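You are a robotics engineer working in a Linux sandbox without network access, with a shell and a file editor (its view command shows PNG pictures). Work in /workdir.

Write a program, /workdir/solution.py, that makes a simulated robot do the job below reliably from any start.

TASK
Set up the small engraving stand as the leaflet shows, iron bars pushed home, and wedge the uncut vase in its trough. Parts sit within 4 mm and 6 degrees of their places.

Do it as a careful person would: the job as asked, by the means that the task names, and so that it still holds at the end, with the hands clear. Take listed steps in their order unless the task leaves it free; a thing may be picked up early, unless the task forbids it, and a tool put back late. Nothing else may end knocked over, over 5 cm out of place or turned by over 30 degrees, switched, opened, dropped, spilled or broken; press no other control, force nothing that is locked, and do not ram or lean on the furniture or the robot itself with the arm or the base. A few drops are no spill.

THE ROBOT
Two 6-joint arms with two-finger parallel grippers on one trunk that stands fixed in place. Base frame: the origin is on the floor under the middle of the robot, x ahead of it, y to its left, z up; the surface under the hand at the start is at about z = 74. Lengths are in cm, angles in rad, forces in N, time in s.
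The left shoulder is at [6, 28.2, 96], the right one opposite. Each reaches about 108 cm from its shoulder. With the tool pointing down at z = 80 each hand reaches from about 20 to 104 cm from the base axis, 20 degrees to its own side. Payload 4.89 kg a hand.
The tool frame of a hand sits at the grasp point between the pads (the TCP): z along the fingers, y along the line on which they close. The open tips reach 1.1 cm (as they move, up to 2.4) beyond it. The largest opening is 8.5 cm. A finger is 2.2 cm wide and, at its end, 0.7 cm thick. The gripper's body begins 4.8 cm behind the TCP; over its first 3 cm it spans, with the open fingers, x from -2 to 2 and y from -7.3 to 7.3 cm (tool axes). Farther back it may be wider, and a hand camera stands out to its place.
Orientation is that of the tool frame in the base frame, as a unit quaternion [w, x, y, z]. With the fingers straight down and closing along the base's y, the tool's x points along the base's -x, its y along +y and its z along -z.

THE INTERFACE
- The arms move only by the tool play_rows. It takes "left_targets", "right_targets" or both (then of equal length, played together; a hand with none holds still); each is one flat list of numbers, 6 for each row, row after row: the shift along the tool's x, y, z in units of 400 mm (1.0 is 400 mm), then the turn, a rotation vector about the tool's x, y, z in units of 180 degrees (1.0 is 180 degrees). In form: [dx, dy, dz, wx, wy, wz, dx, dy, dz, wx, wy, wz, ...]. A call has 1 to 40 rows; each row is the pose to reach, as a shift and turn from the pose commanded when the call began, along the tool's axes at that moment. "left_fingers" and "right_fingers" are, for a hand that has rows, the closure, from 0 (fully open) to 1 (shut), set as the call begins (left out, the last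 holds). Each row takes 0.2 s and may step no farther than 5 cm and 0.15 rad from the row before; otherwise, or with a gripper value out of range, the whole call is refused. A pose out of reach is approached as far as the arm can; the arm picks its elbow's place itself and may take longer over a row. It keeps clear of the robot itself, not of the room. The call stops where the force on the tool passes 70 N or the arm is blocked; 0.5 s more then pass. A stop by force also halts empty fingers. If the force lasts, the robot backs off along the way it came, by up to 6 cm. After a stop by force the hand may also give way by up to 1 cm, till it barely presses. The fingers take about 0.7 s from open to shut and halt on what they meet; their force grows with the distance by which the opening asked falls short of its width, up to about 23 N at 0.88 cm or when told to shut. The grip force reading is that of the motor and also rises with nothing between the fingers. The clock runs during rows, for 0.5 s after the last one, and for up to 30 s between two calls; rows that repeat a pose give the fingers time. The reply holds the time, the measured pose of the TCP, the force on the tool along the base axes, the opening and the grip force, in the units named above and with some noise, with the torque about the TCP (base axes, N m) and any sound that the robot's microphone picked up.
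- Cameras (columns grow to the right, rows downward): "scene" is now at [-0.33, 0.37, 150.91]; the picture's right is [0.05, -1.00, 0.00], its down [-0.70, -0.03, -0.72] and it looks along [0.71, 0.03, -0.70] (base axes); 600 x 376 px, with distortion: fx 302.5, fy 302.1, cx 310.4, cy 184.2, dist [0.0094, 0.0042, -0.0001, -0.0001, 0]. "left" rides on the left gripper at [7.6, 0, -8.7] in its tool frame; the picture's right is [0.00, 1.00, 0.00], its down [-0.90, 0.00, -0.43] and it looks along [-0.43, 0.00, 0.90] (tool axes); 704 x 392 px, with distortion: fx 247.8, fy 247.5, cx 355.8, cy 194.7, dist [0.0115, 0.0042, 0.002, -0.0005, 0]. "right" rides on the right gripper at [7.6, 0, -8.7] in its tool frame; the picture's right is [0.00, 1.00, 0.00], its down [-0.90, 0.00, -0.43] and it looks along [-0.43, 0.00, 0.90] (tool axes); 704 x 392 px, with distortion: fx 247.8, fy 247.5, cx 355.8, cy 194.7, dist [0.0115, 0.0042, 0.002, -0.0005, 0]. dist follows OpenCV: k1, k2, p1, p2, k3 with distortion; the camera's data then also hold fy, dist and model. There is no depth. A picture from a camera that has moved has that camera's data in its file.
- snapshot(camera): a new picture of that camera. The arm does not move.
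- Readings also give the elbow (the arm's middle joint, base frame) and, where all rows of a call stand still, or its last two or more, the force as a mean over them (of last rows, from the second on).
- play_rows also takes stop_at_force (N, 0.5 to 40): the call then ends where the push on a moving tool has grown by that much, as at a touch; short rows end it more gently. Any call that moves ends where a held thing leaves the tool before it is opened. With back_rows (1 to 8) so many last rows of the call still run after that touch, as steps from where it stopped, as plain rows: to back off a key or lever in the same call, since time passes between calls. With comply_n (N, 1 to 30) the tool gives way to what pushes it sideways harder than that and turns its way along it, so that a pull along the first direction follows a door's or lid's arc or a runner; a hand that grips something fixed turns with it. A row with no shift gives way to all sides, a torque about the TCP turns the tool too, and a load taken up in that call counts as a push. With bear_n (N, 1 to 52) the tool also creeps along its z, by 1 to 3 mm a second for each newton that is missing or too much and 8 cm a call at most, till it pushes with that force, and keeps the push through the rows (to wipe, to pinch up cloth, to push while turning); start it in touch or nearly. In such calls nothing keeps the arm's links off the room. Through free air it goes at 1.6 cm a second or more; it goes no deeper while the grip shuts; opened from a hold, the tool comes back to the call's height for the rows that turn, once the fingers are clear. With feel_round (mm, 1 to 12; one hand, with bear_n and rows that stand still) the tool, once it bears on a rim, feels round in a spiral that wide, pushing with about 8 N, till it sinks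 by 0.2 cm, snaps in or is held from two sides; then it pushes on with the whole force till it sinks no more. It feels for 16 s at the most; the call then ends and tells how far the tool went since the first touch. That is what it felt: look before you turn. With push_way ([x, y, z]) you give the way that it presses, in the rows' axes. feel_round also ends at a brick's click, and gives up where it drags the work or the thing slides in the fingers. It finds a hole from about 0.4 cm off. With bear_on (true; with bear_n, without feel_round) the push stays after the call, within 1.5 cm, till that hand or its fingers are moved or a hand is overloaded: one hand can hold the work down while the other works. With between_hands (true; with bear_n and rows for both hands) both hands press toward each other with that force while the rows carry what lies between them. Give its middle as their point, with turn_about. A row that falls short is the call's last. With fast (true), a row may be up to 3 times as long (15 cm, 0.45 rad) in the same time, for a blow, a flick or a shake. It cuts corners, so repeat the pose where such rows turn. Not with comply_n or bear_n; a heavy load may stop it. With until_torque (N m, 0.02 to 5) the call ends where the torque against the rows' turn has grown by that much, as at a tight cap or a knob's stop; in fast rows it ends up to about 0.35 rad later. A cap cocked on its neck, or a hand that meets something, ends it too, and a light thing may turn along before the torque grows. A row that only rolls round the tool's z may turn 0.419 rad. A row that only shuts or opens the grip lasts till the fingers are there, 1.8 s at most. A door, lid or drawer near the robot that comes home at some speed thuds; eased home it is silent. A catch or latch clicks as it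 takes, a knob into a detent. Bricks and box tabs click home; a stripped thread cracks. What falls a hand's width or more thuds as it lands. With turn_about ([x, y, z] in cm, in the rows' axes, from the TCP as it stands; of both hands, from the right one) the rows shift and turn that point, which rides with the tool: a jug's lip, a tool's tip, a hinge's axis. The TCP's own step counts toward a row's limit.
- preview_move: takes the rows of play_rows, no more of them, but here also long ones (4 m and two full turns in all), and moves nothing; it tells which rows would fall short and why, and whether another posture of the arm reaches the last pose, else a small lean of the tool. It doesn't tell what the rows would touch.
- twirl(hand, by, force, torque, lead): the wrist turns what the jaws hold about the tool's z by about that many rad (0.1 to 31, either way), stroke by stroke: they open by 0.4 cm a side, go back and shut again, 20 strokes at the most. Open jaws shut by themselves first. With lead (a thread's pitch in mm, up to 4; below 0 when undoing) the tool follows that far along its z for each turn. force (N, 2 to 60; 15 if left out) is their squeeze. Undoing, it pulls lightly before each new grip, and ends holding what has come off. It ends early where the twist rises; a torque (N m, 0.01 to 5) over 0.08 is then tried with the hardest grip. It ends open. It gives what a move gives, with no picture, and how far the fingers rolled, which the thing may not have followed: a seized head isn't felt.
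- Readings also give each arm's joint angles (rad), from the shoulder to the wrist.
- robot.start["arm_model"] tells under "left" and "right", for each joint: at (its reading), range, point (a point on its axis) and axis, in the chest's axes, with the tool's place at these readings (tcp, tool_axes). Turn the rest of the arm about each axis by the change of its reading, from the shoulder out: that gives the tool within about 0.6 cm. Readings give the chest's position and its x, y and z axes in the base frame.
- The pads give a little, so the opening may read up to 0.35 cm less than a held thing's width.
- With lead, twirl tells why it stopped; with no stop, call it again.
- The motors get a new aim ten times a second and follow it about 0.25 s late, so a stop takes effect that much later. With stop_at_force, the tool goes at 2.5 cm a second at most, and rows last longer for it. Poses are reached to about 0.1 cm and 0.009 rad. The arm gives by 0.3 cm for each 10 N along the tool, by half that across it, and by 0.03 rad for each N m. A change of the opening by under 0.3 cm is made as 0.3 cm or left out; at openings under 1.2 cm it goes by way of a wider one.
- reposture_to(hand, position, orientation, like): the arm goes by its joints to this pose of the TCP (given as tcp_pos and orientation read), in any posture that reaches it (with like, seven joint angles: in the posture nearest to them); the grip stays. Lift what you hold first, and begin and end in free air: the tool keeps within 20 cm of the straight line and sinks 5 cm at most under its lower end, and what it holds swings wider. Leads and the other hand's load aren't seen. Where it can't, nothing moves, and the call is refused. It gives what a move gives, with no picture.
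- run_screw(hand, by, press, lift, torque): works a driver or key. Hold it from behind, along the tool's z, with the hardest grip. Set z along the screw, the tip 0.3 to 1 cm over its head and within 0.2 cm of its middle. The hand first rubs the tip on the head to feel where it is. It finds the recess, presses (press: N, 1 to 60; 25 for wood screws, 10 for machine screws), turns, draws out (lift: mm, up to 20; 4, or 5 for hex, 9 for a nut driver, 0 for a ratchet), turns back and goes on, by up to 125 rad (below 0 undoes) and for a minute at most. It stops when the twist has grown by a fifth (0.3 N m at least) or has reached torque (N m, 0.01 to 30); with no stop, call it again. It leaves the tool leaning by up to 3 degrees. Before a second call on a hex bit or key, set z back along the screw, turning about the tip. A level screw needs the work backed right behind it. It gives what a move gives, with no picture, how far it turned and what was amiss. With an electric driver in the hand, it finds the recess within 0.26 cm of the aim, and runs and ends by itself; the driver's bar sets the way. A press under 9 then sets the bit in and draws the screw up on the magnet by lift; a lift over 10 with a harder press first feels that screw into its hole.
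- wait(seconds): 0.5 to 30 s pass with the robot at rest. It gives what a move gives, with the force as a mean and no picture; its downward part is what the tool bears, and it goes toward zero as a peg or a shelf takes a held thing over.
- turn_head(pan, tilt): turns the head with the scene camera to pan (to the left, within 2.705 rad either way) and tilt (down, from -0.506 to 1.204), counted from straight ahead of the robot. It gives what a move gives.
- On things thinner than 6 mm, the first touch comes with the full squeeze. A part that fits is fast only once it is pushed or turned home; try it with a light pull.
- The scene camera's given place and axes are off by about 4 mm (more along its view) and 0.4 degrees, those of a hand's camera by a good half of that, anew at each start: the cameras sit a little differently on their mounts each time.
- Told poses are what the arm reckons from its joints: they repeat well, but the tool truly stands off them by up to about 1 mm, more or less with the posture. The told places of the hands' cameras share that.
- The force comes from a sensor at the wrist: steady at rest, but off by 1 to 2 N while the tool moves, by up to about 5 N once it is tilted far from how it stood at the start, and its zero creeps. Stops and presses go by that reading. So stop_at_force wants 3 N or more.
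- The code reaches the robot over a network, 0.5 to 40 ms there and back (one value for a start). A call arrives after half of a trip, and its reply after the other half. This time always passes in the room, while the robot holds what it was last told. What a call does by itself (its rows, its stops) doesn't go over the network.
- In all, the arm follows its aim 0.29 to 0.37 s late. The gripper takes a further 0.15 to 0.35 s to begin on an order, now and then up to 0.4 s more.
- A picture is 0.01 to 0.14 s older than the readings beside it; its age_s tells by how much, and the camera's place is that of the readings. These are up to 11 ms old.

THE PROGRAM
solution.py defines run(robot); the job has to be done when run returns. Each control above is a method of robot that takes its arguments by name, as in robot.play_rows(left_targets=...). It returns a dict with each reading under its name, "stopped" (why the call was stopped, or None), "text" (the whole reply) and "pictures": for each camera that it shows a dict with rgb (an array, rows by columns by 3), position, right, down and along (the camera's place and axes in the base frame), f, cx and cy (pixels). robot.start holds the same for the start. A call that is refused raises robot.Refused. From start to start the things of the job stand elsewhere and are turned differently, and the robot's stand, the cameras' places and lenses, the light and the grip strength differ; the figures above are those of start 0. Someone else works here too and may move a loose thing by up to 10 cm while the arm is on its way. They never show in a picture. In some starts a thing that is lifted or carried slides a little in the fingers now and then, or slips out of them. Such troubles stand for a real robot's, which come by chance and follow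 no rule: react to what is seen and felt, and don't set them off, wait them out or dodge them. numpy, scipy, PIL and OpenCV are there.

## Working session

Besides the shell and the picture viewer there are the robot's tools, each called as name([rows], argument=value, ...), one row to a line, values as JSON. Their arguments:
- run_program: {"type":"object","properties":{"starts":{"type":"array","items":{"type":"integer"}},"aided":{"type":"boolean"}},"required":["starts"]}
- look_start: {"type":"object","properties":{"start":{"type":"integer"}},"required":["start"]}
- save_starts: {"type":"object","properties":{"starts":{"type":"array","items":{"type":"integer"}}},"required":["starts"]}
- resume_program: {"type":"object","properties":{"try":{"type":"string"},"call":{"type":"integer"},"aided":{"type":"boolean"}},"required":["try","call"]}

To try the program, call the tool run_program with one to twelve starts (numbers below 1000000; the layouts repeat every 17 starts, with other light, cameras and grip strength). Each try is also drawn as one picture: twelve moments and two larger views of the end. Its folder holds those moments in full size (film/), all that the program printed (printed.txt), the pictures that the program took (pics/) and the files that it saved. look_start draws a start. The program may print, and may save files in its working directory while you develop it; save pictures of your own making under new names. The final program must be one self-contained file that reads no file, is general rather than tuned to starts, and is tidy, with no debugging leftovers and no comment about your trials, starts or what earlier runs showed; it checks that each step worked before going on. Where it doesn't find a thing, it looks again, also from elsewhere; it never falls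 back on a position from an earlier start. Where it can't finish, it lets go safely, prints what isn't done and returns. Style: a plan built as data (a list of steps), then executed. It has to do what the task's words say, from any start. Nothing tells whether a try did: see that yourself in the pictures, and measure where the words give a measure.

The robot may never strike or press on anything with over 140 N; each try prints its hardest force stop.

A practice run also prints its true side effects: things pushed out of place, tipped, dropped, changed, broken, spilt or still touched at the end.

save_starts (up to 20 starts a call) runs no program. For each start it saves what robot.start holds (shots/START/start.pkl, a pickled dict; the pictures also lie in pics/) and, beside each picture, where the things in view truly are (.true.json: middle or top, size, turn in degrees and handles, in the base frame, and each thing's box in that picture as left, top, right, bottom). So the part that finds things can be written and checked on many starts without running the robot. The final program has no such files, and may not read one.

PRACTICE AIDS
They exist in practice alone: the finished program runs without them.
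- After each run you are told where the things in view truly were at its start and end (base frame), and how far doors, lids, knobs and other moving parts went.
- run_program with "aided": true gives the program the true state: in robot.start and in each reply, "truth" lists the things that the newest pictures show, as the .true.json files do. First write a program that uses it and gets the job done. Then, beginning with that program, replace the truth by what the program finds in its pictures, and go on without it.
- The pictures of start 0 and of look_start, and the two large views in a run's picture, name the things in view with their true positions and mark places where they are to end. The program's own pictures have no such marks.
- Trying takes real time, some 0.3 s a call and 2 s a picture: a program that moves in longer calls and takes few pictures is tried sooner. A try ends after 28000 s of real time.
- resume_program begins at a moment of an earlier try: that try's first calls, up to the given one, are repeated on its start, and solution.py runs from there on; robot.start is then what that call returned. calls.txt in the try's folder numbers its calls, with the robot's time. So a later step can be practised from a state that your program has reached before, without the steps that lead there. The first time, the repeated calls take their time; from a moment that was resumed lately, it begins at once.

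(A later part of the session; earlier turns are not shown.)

```bash
cd /workdir && cat src/g_rig.py src/h_job.py
```

```text
# ---------------------------------------------------------------- driving the robot

BALL = 1.08 * unit(np.array([corner for corner in itertools.product((-1, 0, 1), repeat=3) if any(corner)], float))


class Dropped(Trouble):
    """A part has left the fingers."""


class Rig:
    """The robot with its two hands and three cameras, and the things known to be around it."""

    def __init__(self, robot):
        self.robot, self.head = robot, Camera("scene")
        self.hands = [Hand(name, robot.start) for name in ("left", "right")]
        self.base, self.bodies = None, []

    def other(self, hand):
        return self.hands[hand is self.hands[0]]

    def space(self, hand, without=(), extra=(), ahead=()):
        """What the hand has to keep clear of, but for its load; ahead are poses that the other hand is about to take."""
        bodies = [body for body in self.bodies if body is not hand.load and body not in without] + list(extra)
        blocks = [place(self.base.pose, FURNITURE) if self.base else CLUTTER[None] - 12 * Z] + [body.corners for body in bodies]
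        blocks += [place(body.pose, LEAFLET_FOLD[None]) for body in bodies if body.kind == "leaflet"]
        other = self.other(hand)
        return Space(hand, np.concatenate(blocks), np.r_[other.bulk(), other.sweep(np.array([other.pose, *ahead]))])

    def play(self, hand, poses, gap=None, **options):
        """Takes the hand through some poses, and tells whether it was stopped on the way."""
        if gap is not None:
            options[f"{hand.name}_fingers"] = float(np.clip(1 - gap / 8.5, 0, 1))
        for i in range(0, len(poses), 40):
            rows = inverse(hand.pose) @ np.array(poses[i:i + 40])
            rows = np.c_[rows[:, :3, 3] / 40, Rotation.from_matrix(rows[:, :3, :3]).as_rotvec() / np.pi]
            try:
                reply = self.robot.play_rows(**{f"{hand.name}_targets": rows.ravel().tolist()}, **options)
            except self.robot.Refused as refusal:
                raise Trouble(f"a move was refused: {refusal}") from refusal
            for each in self.hands:
                each.read(reply)
            self.reply = reply  #D
            if reply["stopped"] and "as much as was asked" not in reply["stopped"]: LOG("stopped", hand.name, reply["stopped"], hand.pose[:3, 3], hand.force)  #D
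            if hand.load and (hand.gap < hand.width - 0.7 or "left the tool" in (reply["stopped"] or "")):
                LOG("DROP", hand.load.kind, hand.load.position - self.base.position, "gap", hand.gap, hand.width, reply["stopped"])  #D
                kind = hand.load.kind
                self.bodies.remove(hand.load)
                hand.load = None
                raise Dropped(f"the {kind} slipped out of the fingers")
            if reply["stopped"]:
                return True
        return False

    def fingers(self, hand, gap):
        self.play(hand, [hand.pose] * 4, gap)

    def arrive(self, hand, rows, **options):
        """Takes the hand through some rows and makes sure that it got to the last."""
        stopped = self.play(hand, [*rows, rows[-1]], **options)
        distance, angle = apart(hand.pose, rows[-1])
        if stopped or distance > 1.5 or angle > 5:
            raise Trouble(f"the {hand.name} hand did not get where it was sent")

    def glide(self, hand, pose, step=1.0, **options):
        self.arrive(hand, hand.line(hand.pose, pose, step), **options)

    def feel(self, hand, poses, force, step=0.2):
        """Goes slowly through some poses until something is felt, and tells whether it was."""
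        rows = np.concatenate([hand.line(a, b, step) for a, b in zip([hand.pose, *poses], poses)])
        return self.play(hand, rows, stop_at_force=force)

    def ease(self, hand, pose):
        """Feels its way to a pose, going on after a light touch as long as that gains ground; tells whether it got there."""
        before, left = np.inf, apart(hand.pose, pose)[0]
        while left < before - 0.1:
            touched = self.feel(hand, [pose], 5, 0.15)
            before, left = left, apart(hand.pose, pose)[0]
            if touched: LOG("   touched, left %.2f" % left, hand.force)  #D
            if not touched or left < 0.2:
                break
        return left < 0.35

    def route(self, hand, pose, gap):
        load = place(inverse(hand.grip), hand.load.shape.points) if hand.load else None
        return self.space(hand).route(pose, hand.gap if gap is None else gap, load, 3.0 if hand.load else 4.0)

    def visit(self, hand, poses, gap=None):
        """Takes the hand to the first of some poses that it has a clear way to, and tells whether there was one."""
        for pose in poses:
            way = self.route(hand, pose, gap)
            if way:
                up, onward = way
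                if len(up):
                    self.arrive(hand, up)
                self.arrive(hand, onward, gap=gap)
                return True
        return False

    def travel(self, hand, pose, gap=None):
        """Takes the hand to a pose by a clear way, and sets its opening on the way."""
        if not self.visit(hand, [pose], gap):
            raise Trouble(f"there is no clear way for the {hand.name} hand")

    def park(self, hand):
        """Takes an empty hand to its rest; where it has no clear way, it first feels its way out."""
        for way_out in (-hand.pose[:3, 2], Z, -X, Z):
            if apart(hand.pose, hand.rest)[0] < 3 or self.visit(hand, [hand.rest], 8.5):
                return
            self.feel(hand, [moved(hand.pose, 6 * way_out)], 8, 0.5)
        self.travel(hand, hand.rest, 8.5)

    def park_both(self):
        """Takes both hands to their rests, first the one that has a clear way."""
        for hand in sorted(self.hands, key=lambda hand: self.route(hand, hand.rest, 8.5) is None):
            self.park(hand)

    def look(self, camera):
        picture = self.robot.snapshot(camera=camera.name)
        self.truth = picture.get("truth")  #D
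        hulls = [corners for hand in self.hands for corners in hand.gripper()]
        hulls += [ball[:3] + ball[3] * BALL for hand in self.hands if hand.camera is not camera for ball in hand.bulk()]
        return View(camera, picture["pictures"][camera.name], hulls)


# ---------------------------------------------------------------- the plan


@dataclass(eq=False)
class Step:
    """Puts a part of some kind at its seat, given in the base board's frame.

    The part comes along the offsets in lead, tipped by slant degrees, and rests on the parts of the steps named in on.
    It is let go short of its seat; one that slides is then pushed home.
    """
    name: str
    kind: str
    seat: np.ndarray
    lead: tuple
    on: tuple = ()
    short: float = 0.03
    slant: float = 0.0
    slides: bool = False
    begun: bool = False
    pushes: int = 0
    part: Body = None


def make_plan():
    sides, ends = {"left": 8.5, "right": -8.5}, {"rear": 4.5, "front": -4.5}
    across, lying = turn(Z, 90), turn(X, 90)
    return [
        *[Step(f"{end} {side} leg", "leg", shift(x, y, 6.8), [(0, 0, 3.2)])
          for end, x in ends.items() for side, y in sides.items()],
        *[Step(f"{side} bearer", "bearer", shift(0, y, 13.5) @ across, [(0, 0, 3.2)], [f"{end} {side} leg" for end in ends])
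          for side, y in sides.items()],
        Step("plank", "plank", shift(0, 0, 15.3) @ across, [(0, 0, 4.6)], ["left bearer", "right bearer"]),
        *[Step(f"{side} bar", "bar", shift(-2.0, y, 14.8) @ across @ lying, [(-10.6, 0, 0)], [f"{side} bearer"],
               short=3.9, slides=True) for side, y in sides.items()],
        Step("cleat", "cleat", shift(0, 13.45, 18.9) @ across, [(0, 0, 3.4)], ["plank"], short=0.1),
        Step("vase", "vase", shift(0, 0.15, 19.6) @ lying, [(0, -0.7, 7.4), (0, -0.7, 0.55), (0, 0, 0.55)], ["plank"],
             short=0.15, slant=-2.5),
        Step("wedge", "wedge", shift(0, -13.05, 20.0) @ across, [(0, -1.2, 3.8), (0, 0, 2.8)], ["plank"]),
    ]


# ---------------------------------------------------------------- keeping track of the parts

HOME = 0.2
PARTS = {"plank": 1, "vase": 1, "wedge": 1, "bearer": 2, "leg": 4, "cleat": 1, "bar": 2}
# Places of a hand camera over the table, about the base board, with the headings of the hand.
ROUNDS = [(-20, 42, 0), (-20, 21, 0), (-20, 0, 0), (-20, -21, 0), (-20, -42, 0), (2, 34, 0), (2, 11, 0), (2, -11, 0),
          (2, -34, 0), (12, 30, -110), (12, -30, 110), (-8, 6, 90), (-8, -6, -90), (14, 8, -150), (14, -8, 150)]


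def shown(body, views, bodies):
    """Whether the views show the body where it is thought to be."""
    others = [b for b in bodies if b is not body]
    support = coverage(body, views, [view.render(others) for view in views])[0]
    edges = agreement(body, views, others)[0]
    LOG("   shown", body.kind, "%.2f %.2f" % (support, edges), ERR(body))  #D
    return convincing(support, edges)


class Lookout(Rig):
    """A rig that keeps track of the parts."""

    def __init__(self, robot, plan):
        super().__init__(robot)
        self.plan, self.steps, self.surveys = plan, {step.name: step for step in plan}, 0

    def loose(self, kind=None):
        return [body for body in self.bodies if body.state == "loose" and kind in (None, body.kind)]

    def seat(self, step):
        """Where a step's part belongs; on a single other part, it goes by where that one is."""
        if len(step.on) == 1 and self.steps[step.on[0]].part:
            support = self.steps[step.on[0]]
            return support.part.pose @ inverse(support.seat) @ step.seat
        return self.base.pose @ step.seat

    def way_in(self, step):
        return -self.base.pose[:3, :3] @ unit(np.array(step.lead[-1], float))

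    def standing_out(self, step):
        """How far a seated part is from home."""
        return (self.seat(step)[:3, 3] - step.part.position) @ self.way_in(step)

    def round_views(self, stations):
        """Pictures of the table from above, each by the hand that gets nearest to its station."""
        variants = grid([0, 4, 8, 12, 16], [0, 10, 20], [0, 20, -20, 40, -40]).reshape(-1, 3)
        back, tilt, swing = variants.T
        tours, views = {hand: [] for hand in self.hands}, []
        for eye, heading in stations:
            choices = []
            for hand in self.hands:
                inward = unit((hand.shoulder - eye) * (1, 1, 0)) if eye[1] > hand.shoulder[1] - 12 else Y
                turns = turn(Z, heading + swing) @ turn(Y, -tilt) @ POINTING_DOWN
                tools = moved(turns, eye + back[:, None] * inward - turns[:, :3, :3] @ hand.camera_place[:3, 3])
                costs = back + tilt / 5 + np.abs(swing) / 10 + 3 * (eye[1] * hand.shoulder[1] <= 0)
                choices += [(cost, hand, tool) for cost, tool in itertools.islice(self.space(hand).first_clear(tools, costs), 1)]
            if choices:
                _, hand, tool = min(choices, key=lambda choice: choice[0])
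                tours[hand].append(tool)
        for hand, tour in tours.items():
            while tour:
                tour.sort(key=lambda tool: apart(hand.pose, tool)[0] + 15 * abs(hand.joints(tool)[5] - hand.angles[5]))
                if self.visit(hand, [tour.pop(0)]):
                    views.append(self.look(hand.camera))
            self.park(hand)
        return views

    def find_base(self):
        """Finds the base board roughly: with the head's camera, turning the head if need be, or else with the hands'."""
        turns = resting_turns(SHAPES["base"], (-30, 30))
        for pan in (None, 0.3, -0.3, "hands"):
            if pan == "hands":
                views = self.round_views([(np.array([52, y, 122.0]), 0) for y in (30, 10, -10, -30)])
            else:
                if pan:
                    self.robot.turn_head(pan=pan, tilt=0.8)
                views = [self.look(self.head)]
            balance(views)
            for base in search("base", 1, views, [], (40, -40, TABLE), (100, 30, TABLE + 4), 0.6, turns):
                self.base, base.state = base, "fixed"
                return
        raise Trouble("the base board is not to be seen")

    def learn_room(self, views):
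        """Finds the base board and what is fixed around it, and learns how the hand cameras sit."""
        balance(views)
        middle, turns = self.base.position, resting_turns(SHAPES["base"], (-30, 30))
        found = search("base", 1, views, [], middle - (22, 28, 0), middle + (22, 28, 4), 0.5, turns)
        if not found:
            raise Trouble("the base board is not to be seen from above")
        self.base.pose = found[0].pose
        adjust({self.base: freedom(1, 0.02, 0.02, 2)}, views, [self.base], (4, 3, 2, 1.2), calibrate=True)
        for view in views:
            view.refresh()
        self.bodies = [self.base] + [Body(kind, self.base.pose, "fixed") for kind in FIXTURES]
        middle = self.base.position
        for leaflet in search("leaflet", 1, views, self.bodies, middle + (5, -45, -1), middle + (50, 45, 29), 1.0,
                              resting_turns(SHAPES["leaflet"], (-30, 30))):
            leaflet.state = "fixed"
            self.bodies.append(leaflet)

    def survey(self):
        """Looks the whole table over, checks the known parts and seeks the others. Each survey looks from other places."""
        self.park_both()
        if not self.base:
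            self.find_base()
        first, swing = not self.bodies, (0, 1, -1)[self.surveys % 3]
        unseen = [Body("leaflet", self.base.pose @ shift(30), "fixed")] * first
        self.surveys, self.bodies = self.surveys + 1, self.bodies + unseen
        views = self.round_views([(self.base.position + (x + 3 * swing, y + 5 * swing, 40), heading) for x, y, heading in ROUNDS])
        if first:
            self.bodies = []
            self.learn_room(views)
        self.review(views, 13 if first else 26)
        if first:
            freedoms = {body: freedom(0.5, 0.02, 0.05, 5) if body is self.base or settle(body, self.bodies) else freedom(0.5, 0.5, 5, 5)
                        for body in [self.base] + self.loose() if not isinstance(body.shape, Lathed)}
            adjust(freedoms, views, self.bodies, (1.2, 0.8), calibrate=True)
            for body in self.bodies:
                if body.kind in FIXTURES:
                    body.pose = self.base.pose
        LOG("survey", len(views), "base", self.base.position, [(b.kind, ERR(b)) for b in self.loose()])  #D
        DUMP("survey", self, views)  #D

    def missing(self, kind):
        return PARTS[kind] - sum(body.kind == kind for body in self.bodies)

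    def seek(self, views, height):
        """Seeks the missing parts up to some height over the table: first as they would rest, then in any pose."""
        low, high = self.base.position + (-23, -62, -0.4), self.base.position + (36, 62, height)
        for turns in (None, ANY_TURNS):
            for kind in filter(self.missing, PARTS):
                self.bodies += search(kind, self.missing(kind), views, self.bodies, low, high, turns=turns)

    def review(self, views, height):
        """Checks the known parts against the views, forgets those that are no longer there, and seeks the missing."""
        for body in self.loose():
            refine(body, views, self.bodies, 0.5)
            if not shown(body, views, self.bodies):
                self.bodies.remove(body)
        self.seek(views, height)
        laden, proven, count = {name for step in self.plan if step.part for name in step.on}, set(), len(self.bodies)
        for step in reversed(self.plan):
            if step.part and step.name in proven:
                step.part.pose = self.base.pose @ step.seat
            elif step.part:
                self.in_place(step, views, step.name in laden)
            if step.part and (step.slides or self.standing_out(step) < HOME):
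                proven.update(step.on)
        if len(self.bodies) < count:
            self.seek(views, height)
        for step in self.plan:
            if not step.part and step.begun and all(self.steps[name].part for name in step.on):
                self.adopt(step, views)

    def adopt(self, step, views):
        """Checks whether a part that was lost has come to rest in the step's seat."""
        bodies = self.bodies
        near = [body for body in self.loose(step.kind) if apart(body.pose, self.seat(step))[0] < body.shape.radius + 2]
        if near or self.missing(step.kind):
            self.bodies = [body for body in bodies if body not in near[:1]]
            if not self.in_place(step, views):
                self.bodies = bodies

    def in_place(self, step, views, laden=False):
        """Looks whether a part is in the step's seat; one that slides or is laden may stand out. One near by is loose."""
        seat, others = self.seat(step), [body for body in self.bodies if body is not step.part]
        way, tilt = self.way_in(step), 15 / SHAPES[step.kind].radius
        outs, basis = np.arange(0, 2.1 if laden else 0.1, 0.4), freedom(0.3, 0.5, tilt, tilt)
        if step.slides:
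            outs = np.arange(0, self.standing_out(step) + 2.5 if step.part else 12, 0.4)
            basis = np.c_[freedom(0.06, 0.06, 0.6, 0.6)[:, 1:], np.r_[0.4 * way, 0, 0, 0]]
        seen = max((Body(step.kind, moved(seat, -out * way)) for out in outs), key=lambda rival: marks(rival, views, others))
        snap(seen, basis, views, others)
        adjust({self.base: freedom(0.01, 0.01, 0.01, 0.01), seen: basis}, views, others + [seen], slack=0.07)
        offset = difference(seen.pose, seat)[:3]
        LOG("   in place", step.name, offset, np.degrees(difference(seen.pose, seat)[3:]).round(1))  #D
        step.part, self.bodies = None, others
        if shown(seen, views, others):
            self.bodies = others + [seen]
            if not step.slides and np.linalg.norm(offset) < 0.33 and gap_between(seen.shape, seen.pose, seat) < 0.8:
                step.part, seen.state, seen.pose = seen, "seated", seat
            elif step.slides or (laden and np.linalg.norm(offset[:2]) < 1):
                step.part, seen.state, seen.pose = seen, "seated", moved(seat, min(offset @ way, 0) * way)
        return step.part is not None
```

```bash
cd /workdir && cat src/i_work.py dev/hooks.py
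```

```text
# ---------------------------------------------------------------- doing the steps

PUT_DOWN = [(0, 0, 2.5)]
HARD = 7.0
PATIENCE = 9
PROBES = [(0, 0), (0, 0), (0.25, 0), (-0.25, 0), (0, 0.25), (0, -0.25)]


class Moved(Trouble):
    """A part is not where it was."""


def unsteadiness(shape, pose):
    """A cost for laying a shape down on a small foot."""
    points = place(pose, shape.points)
    foot = np.ptp(place(inverse(pose), points[points[:, 2] < TABLE + 0.05]), axis=0)
    return 0.7 * (pose[2, 3] - TABLE) / max(np.median(foot), 1.0)


class Fitter(Lookout):
    """A rig that does the steps of a plan."""

    def __init__(self, robot, plan):
        super().__init__(robot, plan)
        self.fetched, self.chance = [], np.random.default_rng(0)

    def done(self, step):
        return step.part is not None and self.standing_out(step) < HOME

    def goal(self, step):
        """Where the step's part is let go, and the offsets along which it comes there."""
        lead = np.array(step.lead, float) @ self.base.pose[:3, :3].T
        return moved(self.seat(step) @ turn(X, step.slant), -step.short * self.way_in(step)), lead

    def spaces_at(self, step, part):
        """What the hands will have to keep clear of when a step comes, if it is done with that part."""
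        earlier = [s for s in self.plan[:self.plan.index(step)] if not s.part]
        used = [body for body in self.loose() if any(s.kind == body.kind for s in earlier)]
        built = [Body(s.kind, self.base.pose @ s.seat) for s in earlier]
        return [self.space(hand, [part] + used, built) for hand in self.hands]

    def direct_move(self, step, part):
        """The best way to take a part straight to the step's seat."""
        goal, lead = self.goal(step)
        return cheapest(best_move(space, part, goal, lead, goal_costs(space, part.kind, goal, lead))
                        for space in self.spaces_at(step, part))

    def free_places(self, part):
        """Poses in which a part could be laid on the table, away from everything and from the finished stand."""
        stand = [Body(step.kind, self.base.pose @ step.seat) for step in self.plan]
        solid = solid_of([body for body in self.bodies if body is not part] + stand)
        spots = place(self.base.pose, grid(np.arange(-15, 16, 2.0), np.arange(-52, 53, 2.0), [1.0]).reshape(-1, 3))
        room = np.minimum(solid.distance(spots, 8), 0.5 * solid.distance(spots + 10 * Z, 16))
        merit = room - 0.03 * np.linalg.norm(spots - part.position, axis=1) - 0.05 * np.maximum(spots[:, 0] - 65, 0)
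        turns = np.concatenate([turn(Z, np.arange(0, 360, 30)) @ upright(rest) for rest in part.shape.rests])
        turns = moved(turns, (TABLE - place(turns, part.shape.points)[..., 2].min(1))[:, None] * Z)
        for _ in range(6):
            spot = spots[merit.argmax()]
            merit = np.where(np.linalg.norm(spots - spot, axis=1) < 10, -np.inf, merit)
            poses = moved(turns, spot * (1, 1, 0))
            points = place(poses, part.shape.points)
            on_table = place(inverse(self.base.pose), points)[..., 0].min(1) > -20
            yield poses[on_table & (solid.distance(points).min(1) > 1.5)]

    def move_by_table(self, step, part):
        """The best way to lay a part on the table now so that it can be taken to the step's seat from there."""
        best, (goal, lead) = Move(), self.goal(step)
        later = [(space, goal_costs(space, part.kind, goal, lead)) for space in self.spaces_at(step, part)]
        for tries, places in enumerate(self.free_places(part)):
            for pose in places:
                onward = cheapest(best_move(space, Body(part.kind, pose), goal, lead, costs, 40) for space, costs in later)
                for space in [self.space(hand, [part]) for hand in self.hands if onward.cost + 2 < best.cost]:
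                    move = best_move(space, part, pose, PUT_DOWN, goal_costs(space, part.kind, pose, PUT_DOWN), 80)
                    move.cost += onward.cost + unsteadiness(part.shape, pose)
                    best = cheapest([best, move])
            if best.hand and tries:
                break
        return best

    def foresee(self, step):
        """A move that fetches out a part that the stand would be in the way of later, if there is such a part."""
        for later in {s.kind: s for s in self.plan[self.plan.index(step):] if s.kind != step.kind}.values():
            for part in self.loose(later.kind):
                cost = 0 if part in self.fetched else self.direct_move(later, part).cost
                if cost > HARD:
                    move = self.move_by_table(later, part)
                    if move.cost < min(cost + 2, 2 * HARD):
                        self.fetched.append(part)
                        return move
        return Move()

    def take(self, move):
        """Looks at a part from just above it, grips it and checks the grip."""
        hand, part = move.hand, move.part
        hand.attempt = part.pose @ move.twin @ move.grip
        self.travel(hand, hand.attempt @ shift(z=-BACK_OFF), move.opening)
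        views, before = [self.look(hand.camera)], part.pose
        basis = freedom(0.25, 0.03, 0.3, 10 / part.shape.radius)
        snap(part, basis, views, self.bodies)
        adjust({part: basis}, views, self.bodies)
        LOG("   hover", part.kind, "moved %.2f" % gap_between(part.shape, part.pose, before))  #D
        DUMP("hover", self, views)  #D
        if not shown(part, views, self.bodies) or gap_between(part.shape, part.pose, before) > 0.8:
            self.bodies.remove(part)
            raise Moved(f"the {part.kind} is not where it was")
        tool = part.pose @ move.twin @ move.grip
        self.glide(hand, tool @ shift(z=-BACK_OFF + 1))
        touched = self.feel(hand, [tool @ shift(z=-1), tool], 5, 0.45)
        if touched and apart(hand.pose, tool)[0] > 0.4:
            self.glide(hand, tool @ shift(z=-BACK_OFF))
            raise Moved(f"the fingers met something on their way to the {part.kind}")
        self.glide(hand, tool @ shift(z=-0.25) if touched else tool)
        self.fingers(hand, 0)
        LOG("   gripped gap %.2f of %.2f" % (hand.gap, move.width), difference(hand.pose, tool)[:3], hand.force, touched)  #D
        if abs(hand.gap - move.width) > 0.45:
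            self.fingers(hand, move.opening)
            self.glide(hand, tool @ shift(z=-BACK_OFF))
            raise Moved(f"the fingers did not close on the {part.kind}")
        hand.load, hand.width, part.state = part, hand.gap, "held"
        hand.grip = inverse(part.pose @ move.twin) @ hand.pose
        part.pose = part.pose @ move.twin

    def watch(self, hand, goal):
        """Brings the other hand's camera to where it sees the load on its way to a goal, and gives the cameras that do."""
        other, part, tool = self.other(hand), hand.load, goal @ hand.grip
        space = self.space(other, ahead=[*hand.line(hand.pose, tool, 4), tool @ shift(z=-BACK_OFF)])
        screens = Solid(np.r_[solid_of([body for body in self.bodies if body is not part]).corners, hand.gripper()])
        def worth(directions):
            return (1 + np.abs(directions @ hand.pose[:3, 1])) / 2 * (1 - 0.5 * directions[:, 2] ** 2)
        vantages = space.vantages(place(part.pose, part.shape.template[0][:40]), screens, worth)
        watching = self.visit(other, (pose for _, pose in itertools.islice(vantages, 0, 40, 4)))
        LOG("   watch", watching, (other.pose @ other.camera_place)[:3, 3] - part.position)  #D
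        return [hand.camera] + [other.camera] * watching

    def sight(self, hand, cameras, supports):
        """Measures how the load lies in the fingers, and where the parts are that it is to go on."""
        part, views = hand.load, [self.look(camera) for camera in cameras]
        DUMP("sight", self, views)  #D
        expected, freedoms = part.pose, {self.base: freedom(0.01, 0.01, 0.01, 0.01)}
        for step in supports:
            step.part.pose = self.base.pose @ step.seat
            freedoms[step.part] = freedom(0.08, 0.03, 0.15, 4 / step.part.shape.radius)
        adjust(freedoms, views, self.bodies, slack=0.07)
        for slide in (1, 2.5, 5):
            axes, pads = hand.pose[:3, :3], (hand.pose @ shift(z=tip_reach(hand.gap) - 1.2))[:3, 3]
            turns = axes * np.radians([0.7, 3 * slide, 0.7])
            basis = np.block([[axes * (0.25 * slide, 0.08, 0.25 * slide), np.cross(turns.T, expected[:3, 3] - pads).T],
                              [np.zeros((3, 3)), turns]])
            part.pose = expected
            snap(part, basis, views, self.bodies)
            adjust({**freedoms, part: basis}, views, self.bodies, slack=0.07)
            LOG("   sight", slide, difference(part.pose, expected)[:3], np.degrees(difference(part.pose, expected)[3:]).round(1), [ERR(s.part) for s in supports])  #D
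            if shown(part, views, self.bodies):
                hand.grip = inverse(part.pose) @ hand.pose
                return
        part.pose = expected
        raise Trouble(f"the {part.kind} is not to be seen in the fingers")

    def insert(self, hand, step):
        """Takes the load to the step's seat: it is sighted just before, and then felt in."""
        (goal, lead), way = self.goal(step), self.way_in(step)
        sideways = np.array([self.base.pose[:3, 1], np.cross(way, self.base.pose[:3, 1])])
        step.begun, hand.attempt = True, goal @ hand.grip
        self.travel(hand, moved(goal, lead[0]) @ hand.grip)
        LOG("   carried", hand.force)  #D
        cameras = self.watch(hand, goal)
        for probe in PROBES:
            for _ in range(3):
                self.sight(hand, cameras, [self.steps[name] for name in step.on])
                goal = moved(self.goal(step)[0], probe @ sideways)
                error = gap_between(hand.load.shape, hand.load.pose, moved(goal, lead[0]))
                self.glide(hand, moved(goal, lead[0]) @ hand.grip, 0.5, stop_at_force=10)
                if error < 0.6:
                    break
            path = [moved(goal, offset) @ hand.grip for offset in [*lead, 0 * way]]
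            reached = 1 + len(list(itertools.takewhile(lambda pose: self.ease(hand, pose), path[1:])))
            LOG("   insert", step.name, probe, "left", goal[:3, 3] - hand.load.position, hand.force)  #D
            if reached == len(path):
                return cameras
            for pose in path[reached - 1::-1]:
                self.glide(hand, pose, 0.5)
        raise Trouble(f"the {step.name} does not go in")

    def let_go(self, hand, pose, state):
        part, hand.load = hand.load, None
        part.pose, part.state = pose, state
        self.fingers(hand, hand.width + 1)
        LOG("   opened", hand.force)  #D
        away = hand.pose @ shift(z=-BACK_OFF)
        if self.feel(hand, [away], 6, 0.5):
            LOG("   SNAGGED", hand.force)  #D
            self.fingers(hand, hand.width + 2)
        self.glide(hand, away)
        return part

    def put_down(self, hand, pose):
        """Lays the load on the table, and looks where it has come to rest."""
        self.travel(hand, moved(pose, PUT_DOWN[0]) @ hand.grip)
        cameras = self.watch(hand, pose)
        self.sight(hand, cameras, [])
        self.glide(hand, moved(pose, PUT_DOWN[0]) @ hand.grip, 0.5, stop_at_force=10)
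        self.feel(hand, [moved(pose, -0.8 * Z) @ hand.grip], 4)
        part = self.let_go(hand, hand.load.pose, "loose")
        views = [self.look(camera) for camera in cameras]
        refine(part, views, self.bodies)
        if not shown(part, views, self.bodies):
            self.bodies.remove(part)
            raise Moved(f"the {part.kind} did not stay as it was laid down")

    def fit(self, step):
        """Fetches a part for the step, by way of the table if it has to be gripped anew, and seats it."""
        parts, aside = self.loose(step.kind), self.foresee(step)
        if not parts:
            raise Moved(f"no {step.kind} is to be seen")
        goal = self.goal(step)[0]
        covering = [part for part in self.loose() if solid_of([part]).distance(place(goal, SHAPES[step.kind].points)).min() < 0.3]
        move = cheapest(self.direct_move(step, part) for part in parts if covering in ([], [part]))
        if not aside.hand and not move.hand:
            aside = cheapest(self.move_by_table([s for s in self.plan if s.kind == part.kind and not s.part][0], part)
                             for part in covering or parts)
        if aside.hand:
            LOG(step.name, "by table", aside.part.kind, DESCRIBE(aside))  #D
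            self.take(aside)
            return self.put_down(aside.hand, aside.goal)
        if not move.hand:
            return self.drag(covering or parts)
        LOG(step.name, DESCRIBE(move))  #D
        self.take(move)
        cameras = self.insert(move.hand, step)
        step.part = self.let_go(move.hand, self.goal(step)[0], "seated")
        views = [self.look(camera) for camera in cameras]
        DUMP("seated", self, views)  #D
        if not self.in_place(step, views):
            raise Moved(f"the {step.name} did not stay in its place")

    def push_home(self, step):
        """Pushes the end of a bar with the back of the shut fingers until its collar meets the cheek."""
        way, travel = self.way_in(step), self.standing_out(step)
        end = place(step.part.pose, step.part.shape.ends)[0]
        turns = make_pose(self.base.pose[:3, :3]) @ turn(X, [0, 20, -20])[:, None] @ turn(Z, [90, -90]) @ POINTING_DOWN
        tools = moved(turns.reshape(-1, 4, 4), end - 1.35 * way) @ shift(z=1.5 - tip_reach(0))
        hand, tool = self.bring_fingertips(step.part, tools, np.zeros(len(tools)), [-1.5 * way, travel * way])
        if not hand:
            raise Trouble(f"the {step.name} can not be reached")
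        step.pushes += 1
        felt = self.feel(hand, [moved(tool, (travel + 0.12 * min(step.pushes, 4)) * way)], 6, 0.1)
        LOG("   push", step.name, "pushed %.2f of %.2f" % ((hand.pose[:3, 3] - tool[:3, 3]) @ way, travel), hand.force)  #D
        self.glide(hand, moved(hand.pose, -0.8 * way), 0.1)
        self.glide(hand, moved(hand.pose, -1.5 * way), 0.5)

    def bring_fingertips(self, part, tools, costs, offsets):
        """Takes a shut hand to the first of some offsets from the best of some tool poses that touch a part."""
        choices = []
        for hand in self.hands:
            space = self.space(hand, [part])
            totals = costs + space.awkwardness(tools)
            stages = [lambda poses, _, offset=offset: (moved(poses, offset), 0) for offset in [0 * Z, *offsets]]
            totals += tightness(space.sweep(tools, stages, totals < np.inf))
            choices += [(totals[i], hand, tools[i]) for i in np.argsort(totals)[:5] if totals[i] < np.inf]
        for _, hand, tool in sorted(choices, key=lambda choice: choice[0]):
            if self.visit(hand, [moved(tool, offsets[0])], 0):
                hand.attempt = tool
                return hand, tool
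        return None, None

    def press(self, part, force, draw=0 * Z):
        """Presses the shut fingers on a part's top and perhaps draws it along; tells whether a hand could get there."""
        solid, tilts = solid_of([part]), np.array([0, 25, -25, 45, -45])
        columns = place(part.pose, part.shape.template[0][:40])[:, None] + np.arange(0, 25, 0.1)[:, None] * Z
        tops = columns[np.arange(len(columns)), (solid.distance(columns) > 0).argmax(1)]
        corners = make_pose(position=np.outer(1.1 * np.sign(tilts), X) - tip_reach(0) * Z)
        turns = turn(Z, np.arange(0, 360, 30))[:, None] @ turn(Y, tilts) @ POINTING_DOWN @ corners
        tools = moved(turns.reshape(-1, 4, 4), tops[:, None]).reshape(-1, 4, 4)
        costs = np.repeat(0.5 * np.linalg.norm((tops - part.position)[:, :2], axis=1), len(tools) // len(tops))
        costs[solid.distance(place(tools, gripper_points(0))).min(1) < -0.15] = np.inf
        hand, tool = self.bring_fingertips(part, tools, costs, [2 * Z, draw / 2, draw, draw + 2 * Z])
        if hand:
            felt = self.feel(hand, [moved(tool, -2 * Z)], force, 0.15)
            LOG("   press", part.kind, felt, difference(hand.pose, tool)[:3], draw, hand.pose[2, 2], hand.force)  #D
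            if felt and draw.any():
                self.glide(hand, moved(hand.pose, -0.15 * Z))
                LOG("   bearing", hand.force)  #D
                felt = self.feel(hand, [moved(hand.pose, draw)], 15, 0.3)
                LOG("   drawn", felt, difference(hand.pose, tool)[:3], hand.force)  #D
            self.glide(hand, moved(hand.pose, 2.5 * Z), 0.5)
        return hand is not None

    def draws(self, part):
        """Shifts along the table that would bring a part more into the open, the likeliest first."""
        others = [body for body in self.bodies if body is not part]
        ways = turn(Z, np.arange(0, 360, 30))[:, :3, 0]
        if isinstance(part.shape, Lathed):
            ways = np.outer((1, -1), unit(part.pose[:3, 2] * (1, 1, 0)))
        points, solid = place(part.pose, part.shape.points), solid_of(others)
        tipping = np.ptp(points[:, 2]) / (np.ptp(points @ ways.T, axis=0) + 0.1)
        points = points + (ways[:, None] * np.arange(8)[:, None])[:, :, None]
        passing = solid_of([body for body in others if body.state != "loose"]).distance(points + 0.2 * Z).min(2)
        free = np.minimum.accumulate(passing, 1) > min(passing[0, 0], 0) - 0.1
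        free &= (place(inverse(self.base.pose), points)[..., :2] > (-20, -60)).all((2, 3))
        room = solid.distance(points, 4).mean(2) + 0.5 * solid.distance(points + 12 * Z, 8).mean(2)
        room = np.where(free, room - 0.05 * points[..., 0].mean(2).clip(80), -np.inf)[:, 2:]
        merit = room.max(1) - 0.4 * tipping + self.chance.normal(0, 0.2, len(ways))
        return [ways[i] * (2 + room[i].argmax()) for i in np.argsort(-merit)[:6] if np.isfinite(merit[i])]

    def drag(self, parts):
        """Draws one of some parts that no grip suits out into the open, and looks where it has got to."""
        if not any(self.press(part, 4, draw) for part in parts for draw in self.draws(part)):
            self.bodies = [body for body in self.bodies if body not in parts]
            raise Trouble(f"no grip on the {parts[0].kind} suits")
        self.survey()

    def set_aside(self, hand):
        """Lowers the load at some free place on the table until it touches, and lets go."""
        part, space = hand.load, self.space(hand)
        for height in (0.3, 1, 3, 7):
            for poses in self.free_places(part):
                poses = moved((poses[:, None] @ part.shape.twins).reshape(-1, 4, 4), height * Z)
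                tools = poses @ hand.grip
                costs = space.putting(tools, np.full(len(tools), hand.width), PUT_DOWN) + 0.5 * poses[:, 2, 3]
                tools = tools[np.argsort(costs)[:min(5, np.isfinite(costs).sum())]]
                if self.visit(hand, moved(tools, part.shape.radius * Z)):
                    self.feel(hand, [moved(hand.pose, -(part.shape.radius + height + 1) * Z)], 4, 0.4)
                    return self.let_go(hand, part.pose, "loose")
        raise Trouble(f"there is no place to lay the {part.kind}")

    def free_hands(self):
        """Lays aside whatever is held, and takes both hands to their rests."""
        for hand in self.hands:
            if hand.load:
                with contextlib.suppress(Trouble):
                    self.park(self.other(hand))
                self.set_aside(hand)
        self.park_both()

    def note(self, trouble):
        """Reports some trouble, and keeps in mind the tool pose that was being tried unless a part merely slipped."""
        print(f"Trouble: {trouble}")
        LOG("TROUBLE", repr(trouble), TRACE(trouble))  #D
        for hand in self.hands:
            if hand.attempt is not None and not isinstance(trouble, Dropped):
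                hand.failures.append(hand.attempt)
            hand.attempt = None

    def work(self):
        """Does the next thing that the plan asks for, and tells whether a last look shows it all done."""
        step = next((step for step in self.plan if not self.done(step)), None)
        if step is None:
            self.survey()
            return all(map(self.done, self.plan))
        self.park_both()
        if not step.part:
            self.fit(step)
        elif step.slides:
            self.push_home(step)
            self.survey()
        else:
            self.press(step.part, 12)
            self.survey()
        for hand in self.hands:
            hand.attempt = None
        return False


def run(robot):
    plan = make_plan()
    fitter = Fitter(robot, plan)
    HOOK(fitter)  #D
    unsure, furthest, patience = True, 0, PATIENCE
    while patience > 0:
        try:
            if unsure:
                fitter.free_hands()
                fitter.survey()
                unsure = False
            if fitter.work():
                print("The stand is set up and the vase is wedged in its trough.")
                return
            patience -= 0.5
        except Exception as trouble:
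            fitter.note(trouble)
            unsure, patience = True, patience - 1
        if sum(map(fitter.done, plan)) > furthest:
            furthest, patience = furthest + 1, PATIENCE
    with contextlib.suppress(Trouble):
        fitter.free_hands()
    print("Not done:", ", ".join(step.name for step in plan if not fitter.done(step)) or "the last check")
import pickle as _pk, time as _time, os as _os
np.set_printoptions(suppress=True, precision=2, linewidth=200)
_S={'rig':None,'n':0,'t0':_time.time(),'truth':[], 'log':None}
_SHORT={'stand leg':'leg','cross bearer':'bearer','trough plank':'plank','iron bar':'bar','cleat':'cleat','uncut vase':'vase','wedge':'wedge'}
def LOG(*a):
    if _S['log'] is None: _S['log']=open('log.txt','w')
    r=getattr(_S['rig'],'reply',None) or {}
    print('[%d %.0f|%.0f]'%(_S['n'],r.get('time',0),_time.process_time()),*a,file=_S['log'],flush=True)
def VLOG(*a): LOG('      v',*a)
def HOOK(rig):
    _S['rig']=rig; look=rig.look
    def l(c):
        v=look(c); _S['n']+=1
        for t in rig.truth or []:
            k=_SHORT.get(t['name']); c=np.array(t['centre'],float)
            if k: _S['truth']=[u for u in _S['truth'] if u[0]!=k or (u[2]>_S['n']-16 and np.linalg.norm(u[1]-c)>1e-6)]+[(k,c,_S['n'])]
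        return v
    rig.look=l
def ERR(b):
    c=[t for t in _S['truth'] if t[0]==b.kind]
    if not c: return ''
    t=min(c,key=lambda t:np.linalg.norm(t[1]-b.position)+0.05*(_S['n']-t[2]))
    return 'err'+str(np.round(b.position-t[1],2))
def DESCRIBE(m):
    t=m.part.pose@m.twin@m.grip; g=m.goal@m.grip; a=lambda t:round(float(np.degrees(np.arccos(-t[2,2].clip(-1,1)))))
    return '%s cost %.1f from %s tilt %d -> %d w %.1f open %.1f at %s'%(m.hand.name,m.cost,m.part.position.round(1),a(t),a(g),m.width,m.opening,(m.grip@shift(z=tip_reach(m.width)))[:3,3].round(1))
def DUMP(tag,rig,views):
    D=dict(tag=tag,bodies=[(b.kind,b.pose,b.state) for b in rig.bodies],truth=rig.truth,hands=[(h.name,h.pose,h.gap,h.grip,h.load and rig.bodies.index(h.load)) for h in rig.hands],
      views=[dict(name=v.camera.name,mount=v.camera.mount,white=v.camera.white,told=v.told,lens=v.lens,png=cv2.imencode('.png',v.rgb)[1],framed=np.packbits(v.framed),hulls=[h.astype(np.float32) for h in v.robot_hulls]) for v in views])
    _pk.dump(D,open('d%03d_%s.pkl'%(_S['n'],tag),'wb'))
def TRACE(e):
    import traceback
    return '' if isinstance(e,Trouble) else ''.join(traceback.format_exception(e))
```

```bash
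cd /workdir && cat dev/dump.py dev/lg.sh dev/ed.py && grep -n "wedge" runs/017_start53/log.txt | head -5 && awk '/^\[.*\] wedge /{f=1} f' runs/017_start53/log.txt | grep -v "      v " | cut -c1-220 | head -90
```

```text
# load dumps written by hooks.py
import sys,pickle;sys.path.insert(0,'/workdir/dev')
from lib import *
def load_dump(path):
    D=pickle.load(open(path,'rb')); cams={}; V=[]
    for d in D['views']:
        c=cams.setdefault(d['name'],Camera(d['name'])); c.mount,c.white=d['mount'],d['white']
        v=View.__new__(View); v.camera,v.robot_hulls,v.slip,v.told,v.lens=c,[h.astype(float) for h in d['hulls']],np.eye(4),d['told'],d['lens']
        v.rgb=cv2.imdecode(d['png'],1); v.size=v.rgb.shape[1::-1]
        v.framed=np.unpackbits(d['framed'])[:v.size[0]*v.size[1]].reshape(v.size[::-1])>0; v.refresh(); V.append(v)
    B=[Body(*b) for b in D['bodies']]
    return D,V,B
def crop(v,bodies,centre,half=12,K=4,gamma=.7,W=600,H=420):
    u,d=v.project(np.array(centre,float)[None]); r=half*v.lens[0,0]/d[0]; K=W/(2*r)
    M=np.array([[K,0,W/2-K*u[0,0]],[0,K,H/2-K*u[0,1]]])
    im=cv2.warpAffine((255*(v.rgb[:,:,::-1]/255.)**gamma).astype(np.uint8),M,(W,H),flags=cv2.INTER_CUBIC)
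    for b in bodies:
        p,t,a,c=b.shape.outline(place(inverse(b.pose),v.eye[None])[0]); p=place(b.pose,p)
        p=p[v.shows(p)]
        others=solid_of([o for o in ALL if o is not b]); p=p[~others.hides(p+.5*unit(v.eye-p),v.eye)] if len(p) else p
        for x in (v.project(p)[0]@M[:,:2].T+M[:,2]).clip(-9,9999): cv2.circle(im,np.round(x).astype(int).tolist(),1,(0,255,255) if b.state!='held' else (255,0,255),-1)
    return im
ALL=[]
def sheet(ims,cols,out):
    ims=list(ims)
    while len(ims)%cols: ims.append(ims[0]*0)
    cv2.imwrite(out,np.vstack([np.hstack(ims[i:i+cols]) for i in range(0,len(ims),cols)]))
#!/bin/bash
# compact log
grep -v '       v ' /workdir/runs/$1/log.txt | sed 's/np.float64//g; s/  */ /g; s/\[ /[/g; s/ \]/]/g; s/-0\. /0 /g; s/0\. /0 /g; s/-0\.\]/0]/g' | cut -c1-${2:-200}
def sub(path, old, new, count=1):
    path='/workdir/src/'+path+'.py'
    s=open(path).read(); assert s.count(old)>=1, (path, old[:60]); open(path,'w').write(s.replace(old,new,count))
def between(path, a, b, new):
    path='/workdir/src/'+path+'.py'
    s=open(path).read(); i=s.index(a); j=s.index(b,i) if b else len(s); open(path,'w').write(s[:i]+new+s[j:])
9:[16 68|23]       v wedge [[0.9, 0.87, 0.45, 0.83], [0.83, 0.88, 0.43, 0.83], [0.84, 0.88, 0.43, 0.82], [0.91, 0.88, 0.56, 0.83], [0.79, 0.8, 0.27, 0.78], [0.73, 0.8, 0.29, 0.77]] [49.44 -3.2  75.4 ]
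19:[16 68|44] survey 15 base [66.55  5.03 73.97] [('plank', 'err[ 0.01 -0.01  0.04]'), ('vase', 'err[-0.05 -0.02  0.02]'), ('wedge', 'err[-0.06  0.01  0.  ]'), ('bearer', 'err[ 0.05 -0.05 -0.  ]'), ('bearer', 'err[-0.02  0.04 -0.01]'), ('leg', 'err[0.1  0.08 0.01]'), ('leg', 'err[0.11 0.1  0.  ]'), ('leg', 'err[-0.01  0.1  -0.  ]'), ('leg', 'err[ 0.07  0.1  -0.  ]'), ('cleat', 'err[ 0.04  0.03 -0.01]'), ('bar', 'err[ 0.07  0.06 -0.16]'), ('bar', 'err[ 0.02  0.18 -0.07]')]
20:[16 68|69] rear left leg by table wedge right cost 7.6 from [49.4 -3.2 75.4] tilt 0 -> 0 w 2.8 open 4.8 at [-0.5  0.   3. ]
21:[17 103|69]    hover wedge moved 0.07
22:[17 103|69]    shown wedge 0.95 0.77 err[-0.07  0.07  0.02]
[135 1032|158] wedge right cost 5.2 from [51.1 -9.6 75.4] tilt 40 -> 50 w 2.8 open 4.8 at [-0.4  0.   3.4]
[136 1040|159]    hover wedge moved 0.09
[136 1040|159]    shown wedge 0.79 0.71 err[ 0.06  0.05 -0.01]
[136 1049|159]    gripped gap 2.80 of 2.80 [-0.05 -0.07 -0.07] [ 2.4   1.9   0.5  -0.23  0.25  0.27] False
[136 1057|159]    carried [ 5.4  -3.3   1.9   0.56  0.53 -0.61]
[136 1062|159]    watch True [-23.72   8.46  12.52]
[138 1062|159]    sight 1 [-0.01 -0.11 -0.16] [-3.1 -0.4 -0.4] ['err[ 0.01  0.05 -0.03]']
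[138 1062|159]    shown wedge 0.79 0.45 err[ 0.09 -0.01 -0.07]
[138 1069|159]    touched, left 1.72 [ 5.3  -3.5   1.4   0.43  0.5  -0.55]
[138 1070|159]    touched, left 1.72 [ 5.7  -3.4   2.7   0.43  0.55 -0.6 ]
[138 1070|159]    insert wedge (0, 0) left [-0.02  0.04 -1.72] [ 5.7  -3.4   2.7   0.43  0.55 -0.6 ]
[140 1073|160]    sight 1 [-0.04  0.04  0.02] [ 0.6 -0.  -0. ] ['err[ 0.02  0.05 -0.03]']
[140 1073|160]    shown wedge 0.75 0.44 err[ 0.05  0.09 -0.1 ]
[140 1080|160]    touched, left 1.73 [ 5.1  -3.3   2.    0.47  0.48 -0.51]
[140 1081|160]    touched, left 1.73 [ 4.6  -2.5   3.1   0.54  0.47 -0.49]
[140 1081|160]    insert wedge (0, 0) left [-0.03 -0.05 -1.73] [ 4.6  -2.5   3.1   0.54  0.47 -0.49]
[142 1085|160]    sight 1 [-0.1   0.02  0.05] [ 0.2  0.1 -0.3] ['err[ 0.01  0.06 -0.03]']
[142 1085|160]    shown wedge 0.75 0.44 err[-0.07  0.12 -0.01]
[142 1091|160]    touched, left 1.74 [ 4.9  -3.5   2.1   0.52  0.46 -0.51]
[142 1092|160]    touched, left 1.74 [ 4.8  -3.8   2.5   0.52  0.43 -0.49]
[142 1092|160]    insert wedge (0.25, 0) left [ 0.01  0.05 -1.74] [ 4.8  -3.8   2.5   0.52  0.43 -0.49]
[144 1096|160]    sight 1 [-0.07  0.06  0.08] [ 0.4 -0.2 -0.2] ['err[ 0.02  0.05 -0.02]']
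[144 1096|160]    shown wedge 0.75 0.49 err[-0.17  0.13  0.03]
[146 1097|161]    sight 1 [-0.05 -0.04 -0.02] [-0.4 -0.1  0. ] ['err[ 0.01  0.06 -0.03]']
[146 1097|161]    shown wedge 0.81 0.46 err[-0.11  0.14  0.05]
[146 1104|161]    touched, left 1.67 [ 3.1  -3.    1.8   0.35  0.51 -0.46]
[146 1105|161]    touched, left 1.66 [ 4.   -2.4   1.6   0.35  0.49 -0.5 ]
[146 1105|161]    insert wedge (-0.25, 0) left [ 0.03  0.05 -1.66] [ 4.   -2.4   1.6   0.35  0.49 -0.5 ]
[148 1109|161]    sight 1 [ 0.02  0.03 -0.  ] [ 0.  -0.1  0.2] ['err[ 0.02  0.06 -0.02]']
[148 1109|161]    shown wedge 0.79 0.46 err[-0.18  0.17 -0.01]
[148 1116|161]    touched, left 1.83 [ 5.3  -2.7   1.8   0.37  0.47 -0.52]
[148 1117|161]    touched, left 1.83 [ 4.9  -2.9   2.3   0.49  0.52 -0.54]
[148 1117|161]    insert wedge (0, 0.25) left [ 0.02  0.01 -1.83] [ 4.9  -2.9   2.3   0.49  0.52 -0.54]
[150 1120|161]    sight 1 [-0.04  0.    0.06] [ 0.1 -0.1 -0.2] ['err[ 0.03  0.06 -0.03]']
[150 1120|161]    shown wedge 0.79 0.47 err[-0.16  0.16  0.05]
[150 1127|162]    touched, left 1.67 [ 4.4  -2.6   1.3   0.29  0.47 -0.51]
[150 1128|162]    touched, left 1.67 [ 4.   -4.1   3.1   0.32  0.38 -0.43]
[150 1128|162]    insert wedge (0, -0.25) left [-0.02  0.13 -1.67] [ 4.   -4.1   3.1   0.32  0.38 -0.43]
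[150 1131|162] TROUBLE Trouble('the wedge does not go in') 
[150 1148|162]    opened [ 1.5   3.2  -1.   -0.26  0.2   0.29]
[150 1166|162] TROUBLE Trouble('there is no clear way for the right hand') 
[150 1179|162] TROUBLE Trouble('there is no clear way for the right hand') 
[150 1182|162] stopped right stopped in row 4 (right hand): the arm was blocked; the commanded pose is now the measured one [ 50.82 -35.46 115.65] [ 1.3   2.8  -0.9  -0.23  0.15  0.23]
[150 1191|163] TROUBLE Trouble('there is no clear way for the right hand') 
[150 1195|163] stopped right stopped in row 11 (right hand): the arm was blocked (forearm on something outside); the commanded pose is now the measured one [ 45.94 -36.11 130.73] [ 1.5   3.   -1.3  -0.21  0.2   0.27]
[150 1205|163] TROUBLE Trouble('there is no clear way for the right hand') 
[150 1213|163] TROUBLE Trouble('there is no clear way for the right hand') 
[150 1220|163] TROUBLE Trouble('there is no clear way for the right hand') 
[150 1227|163] TROUBLE Trouble('there is no clear way for the right hand') 
[150 1231|163] TROUBLE Trouble('there is no clear way for the right hand') 
```

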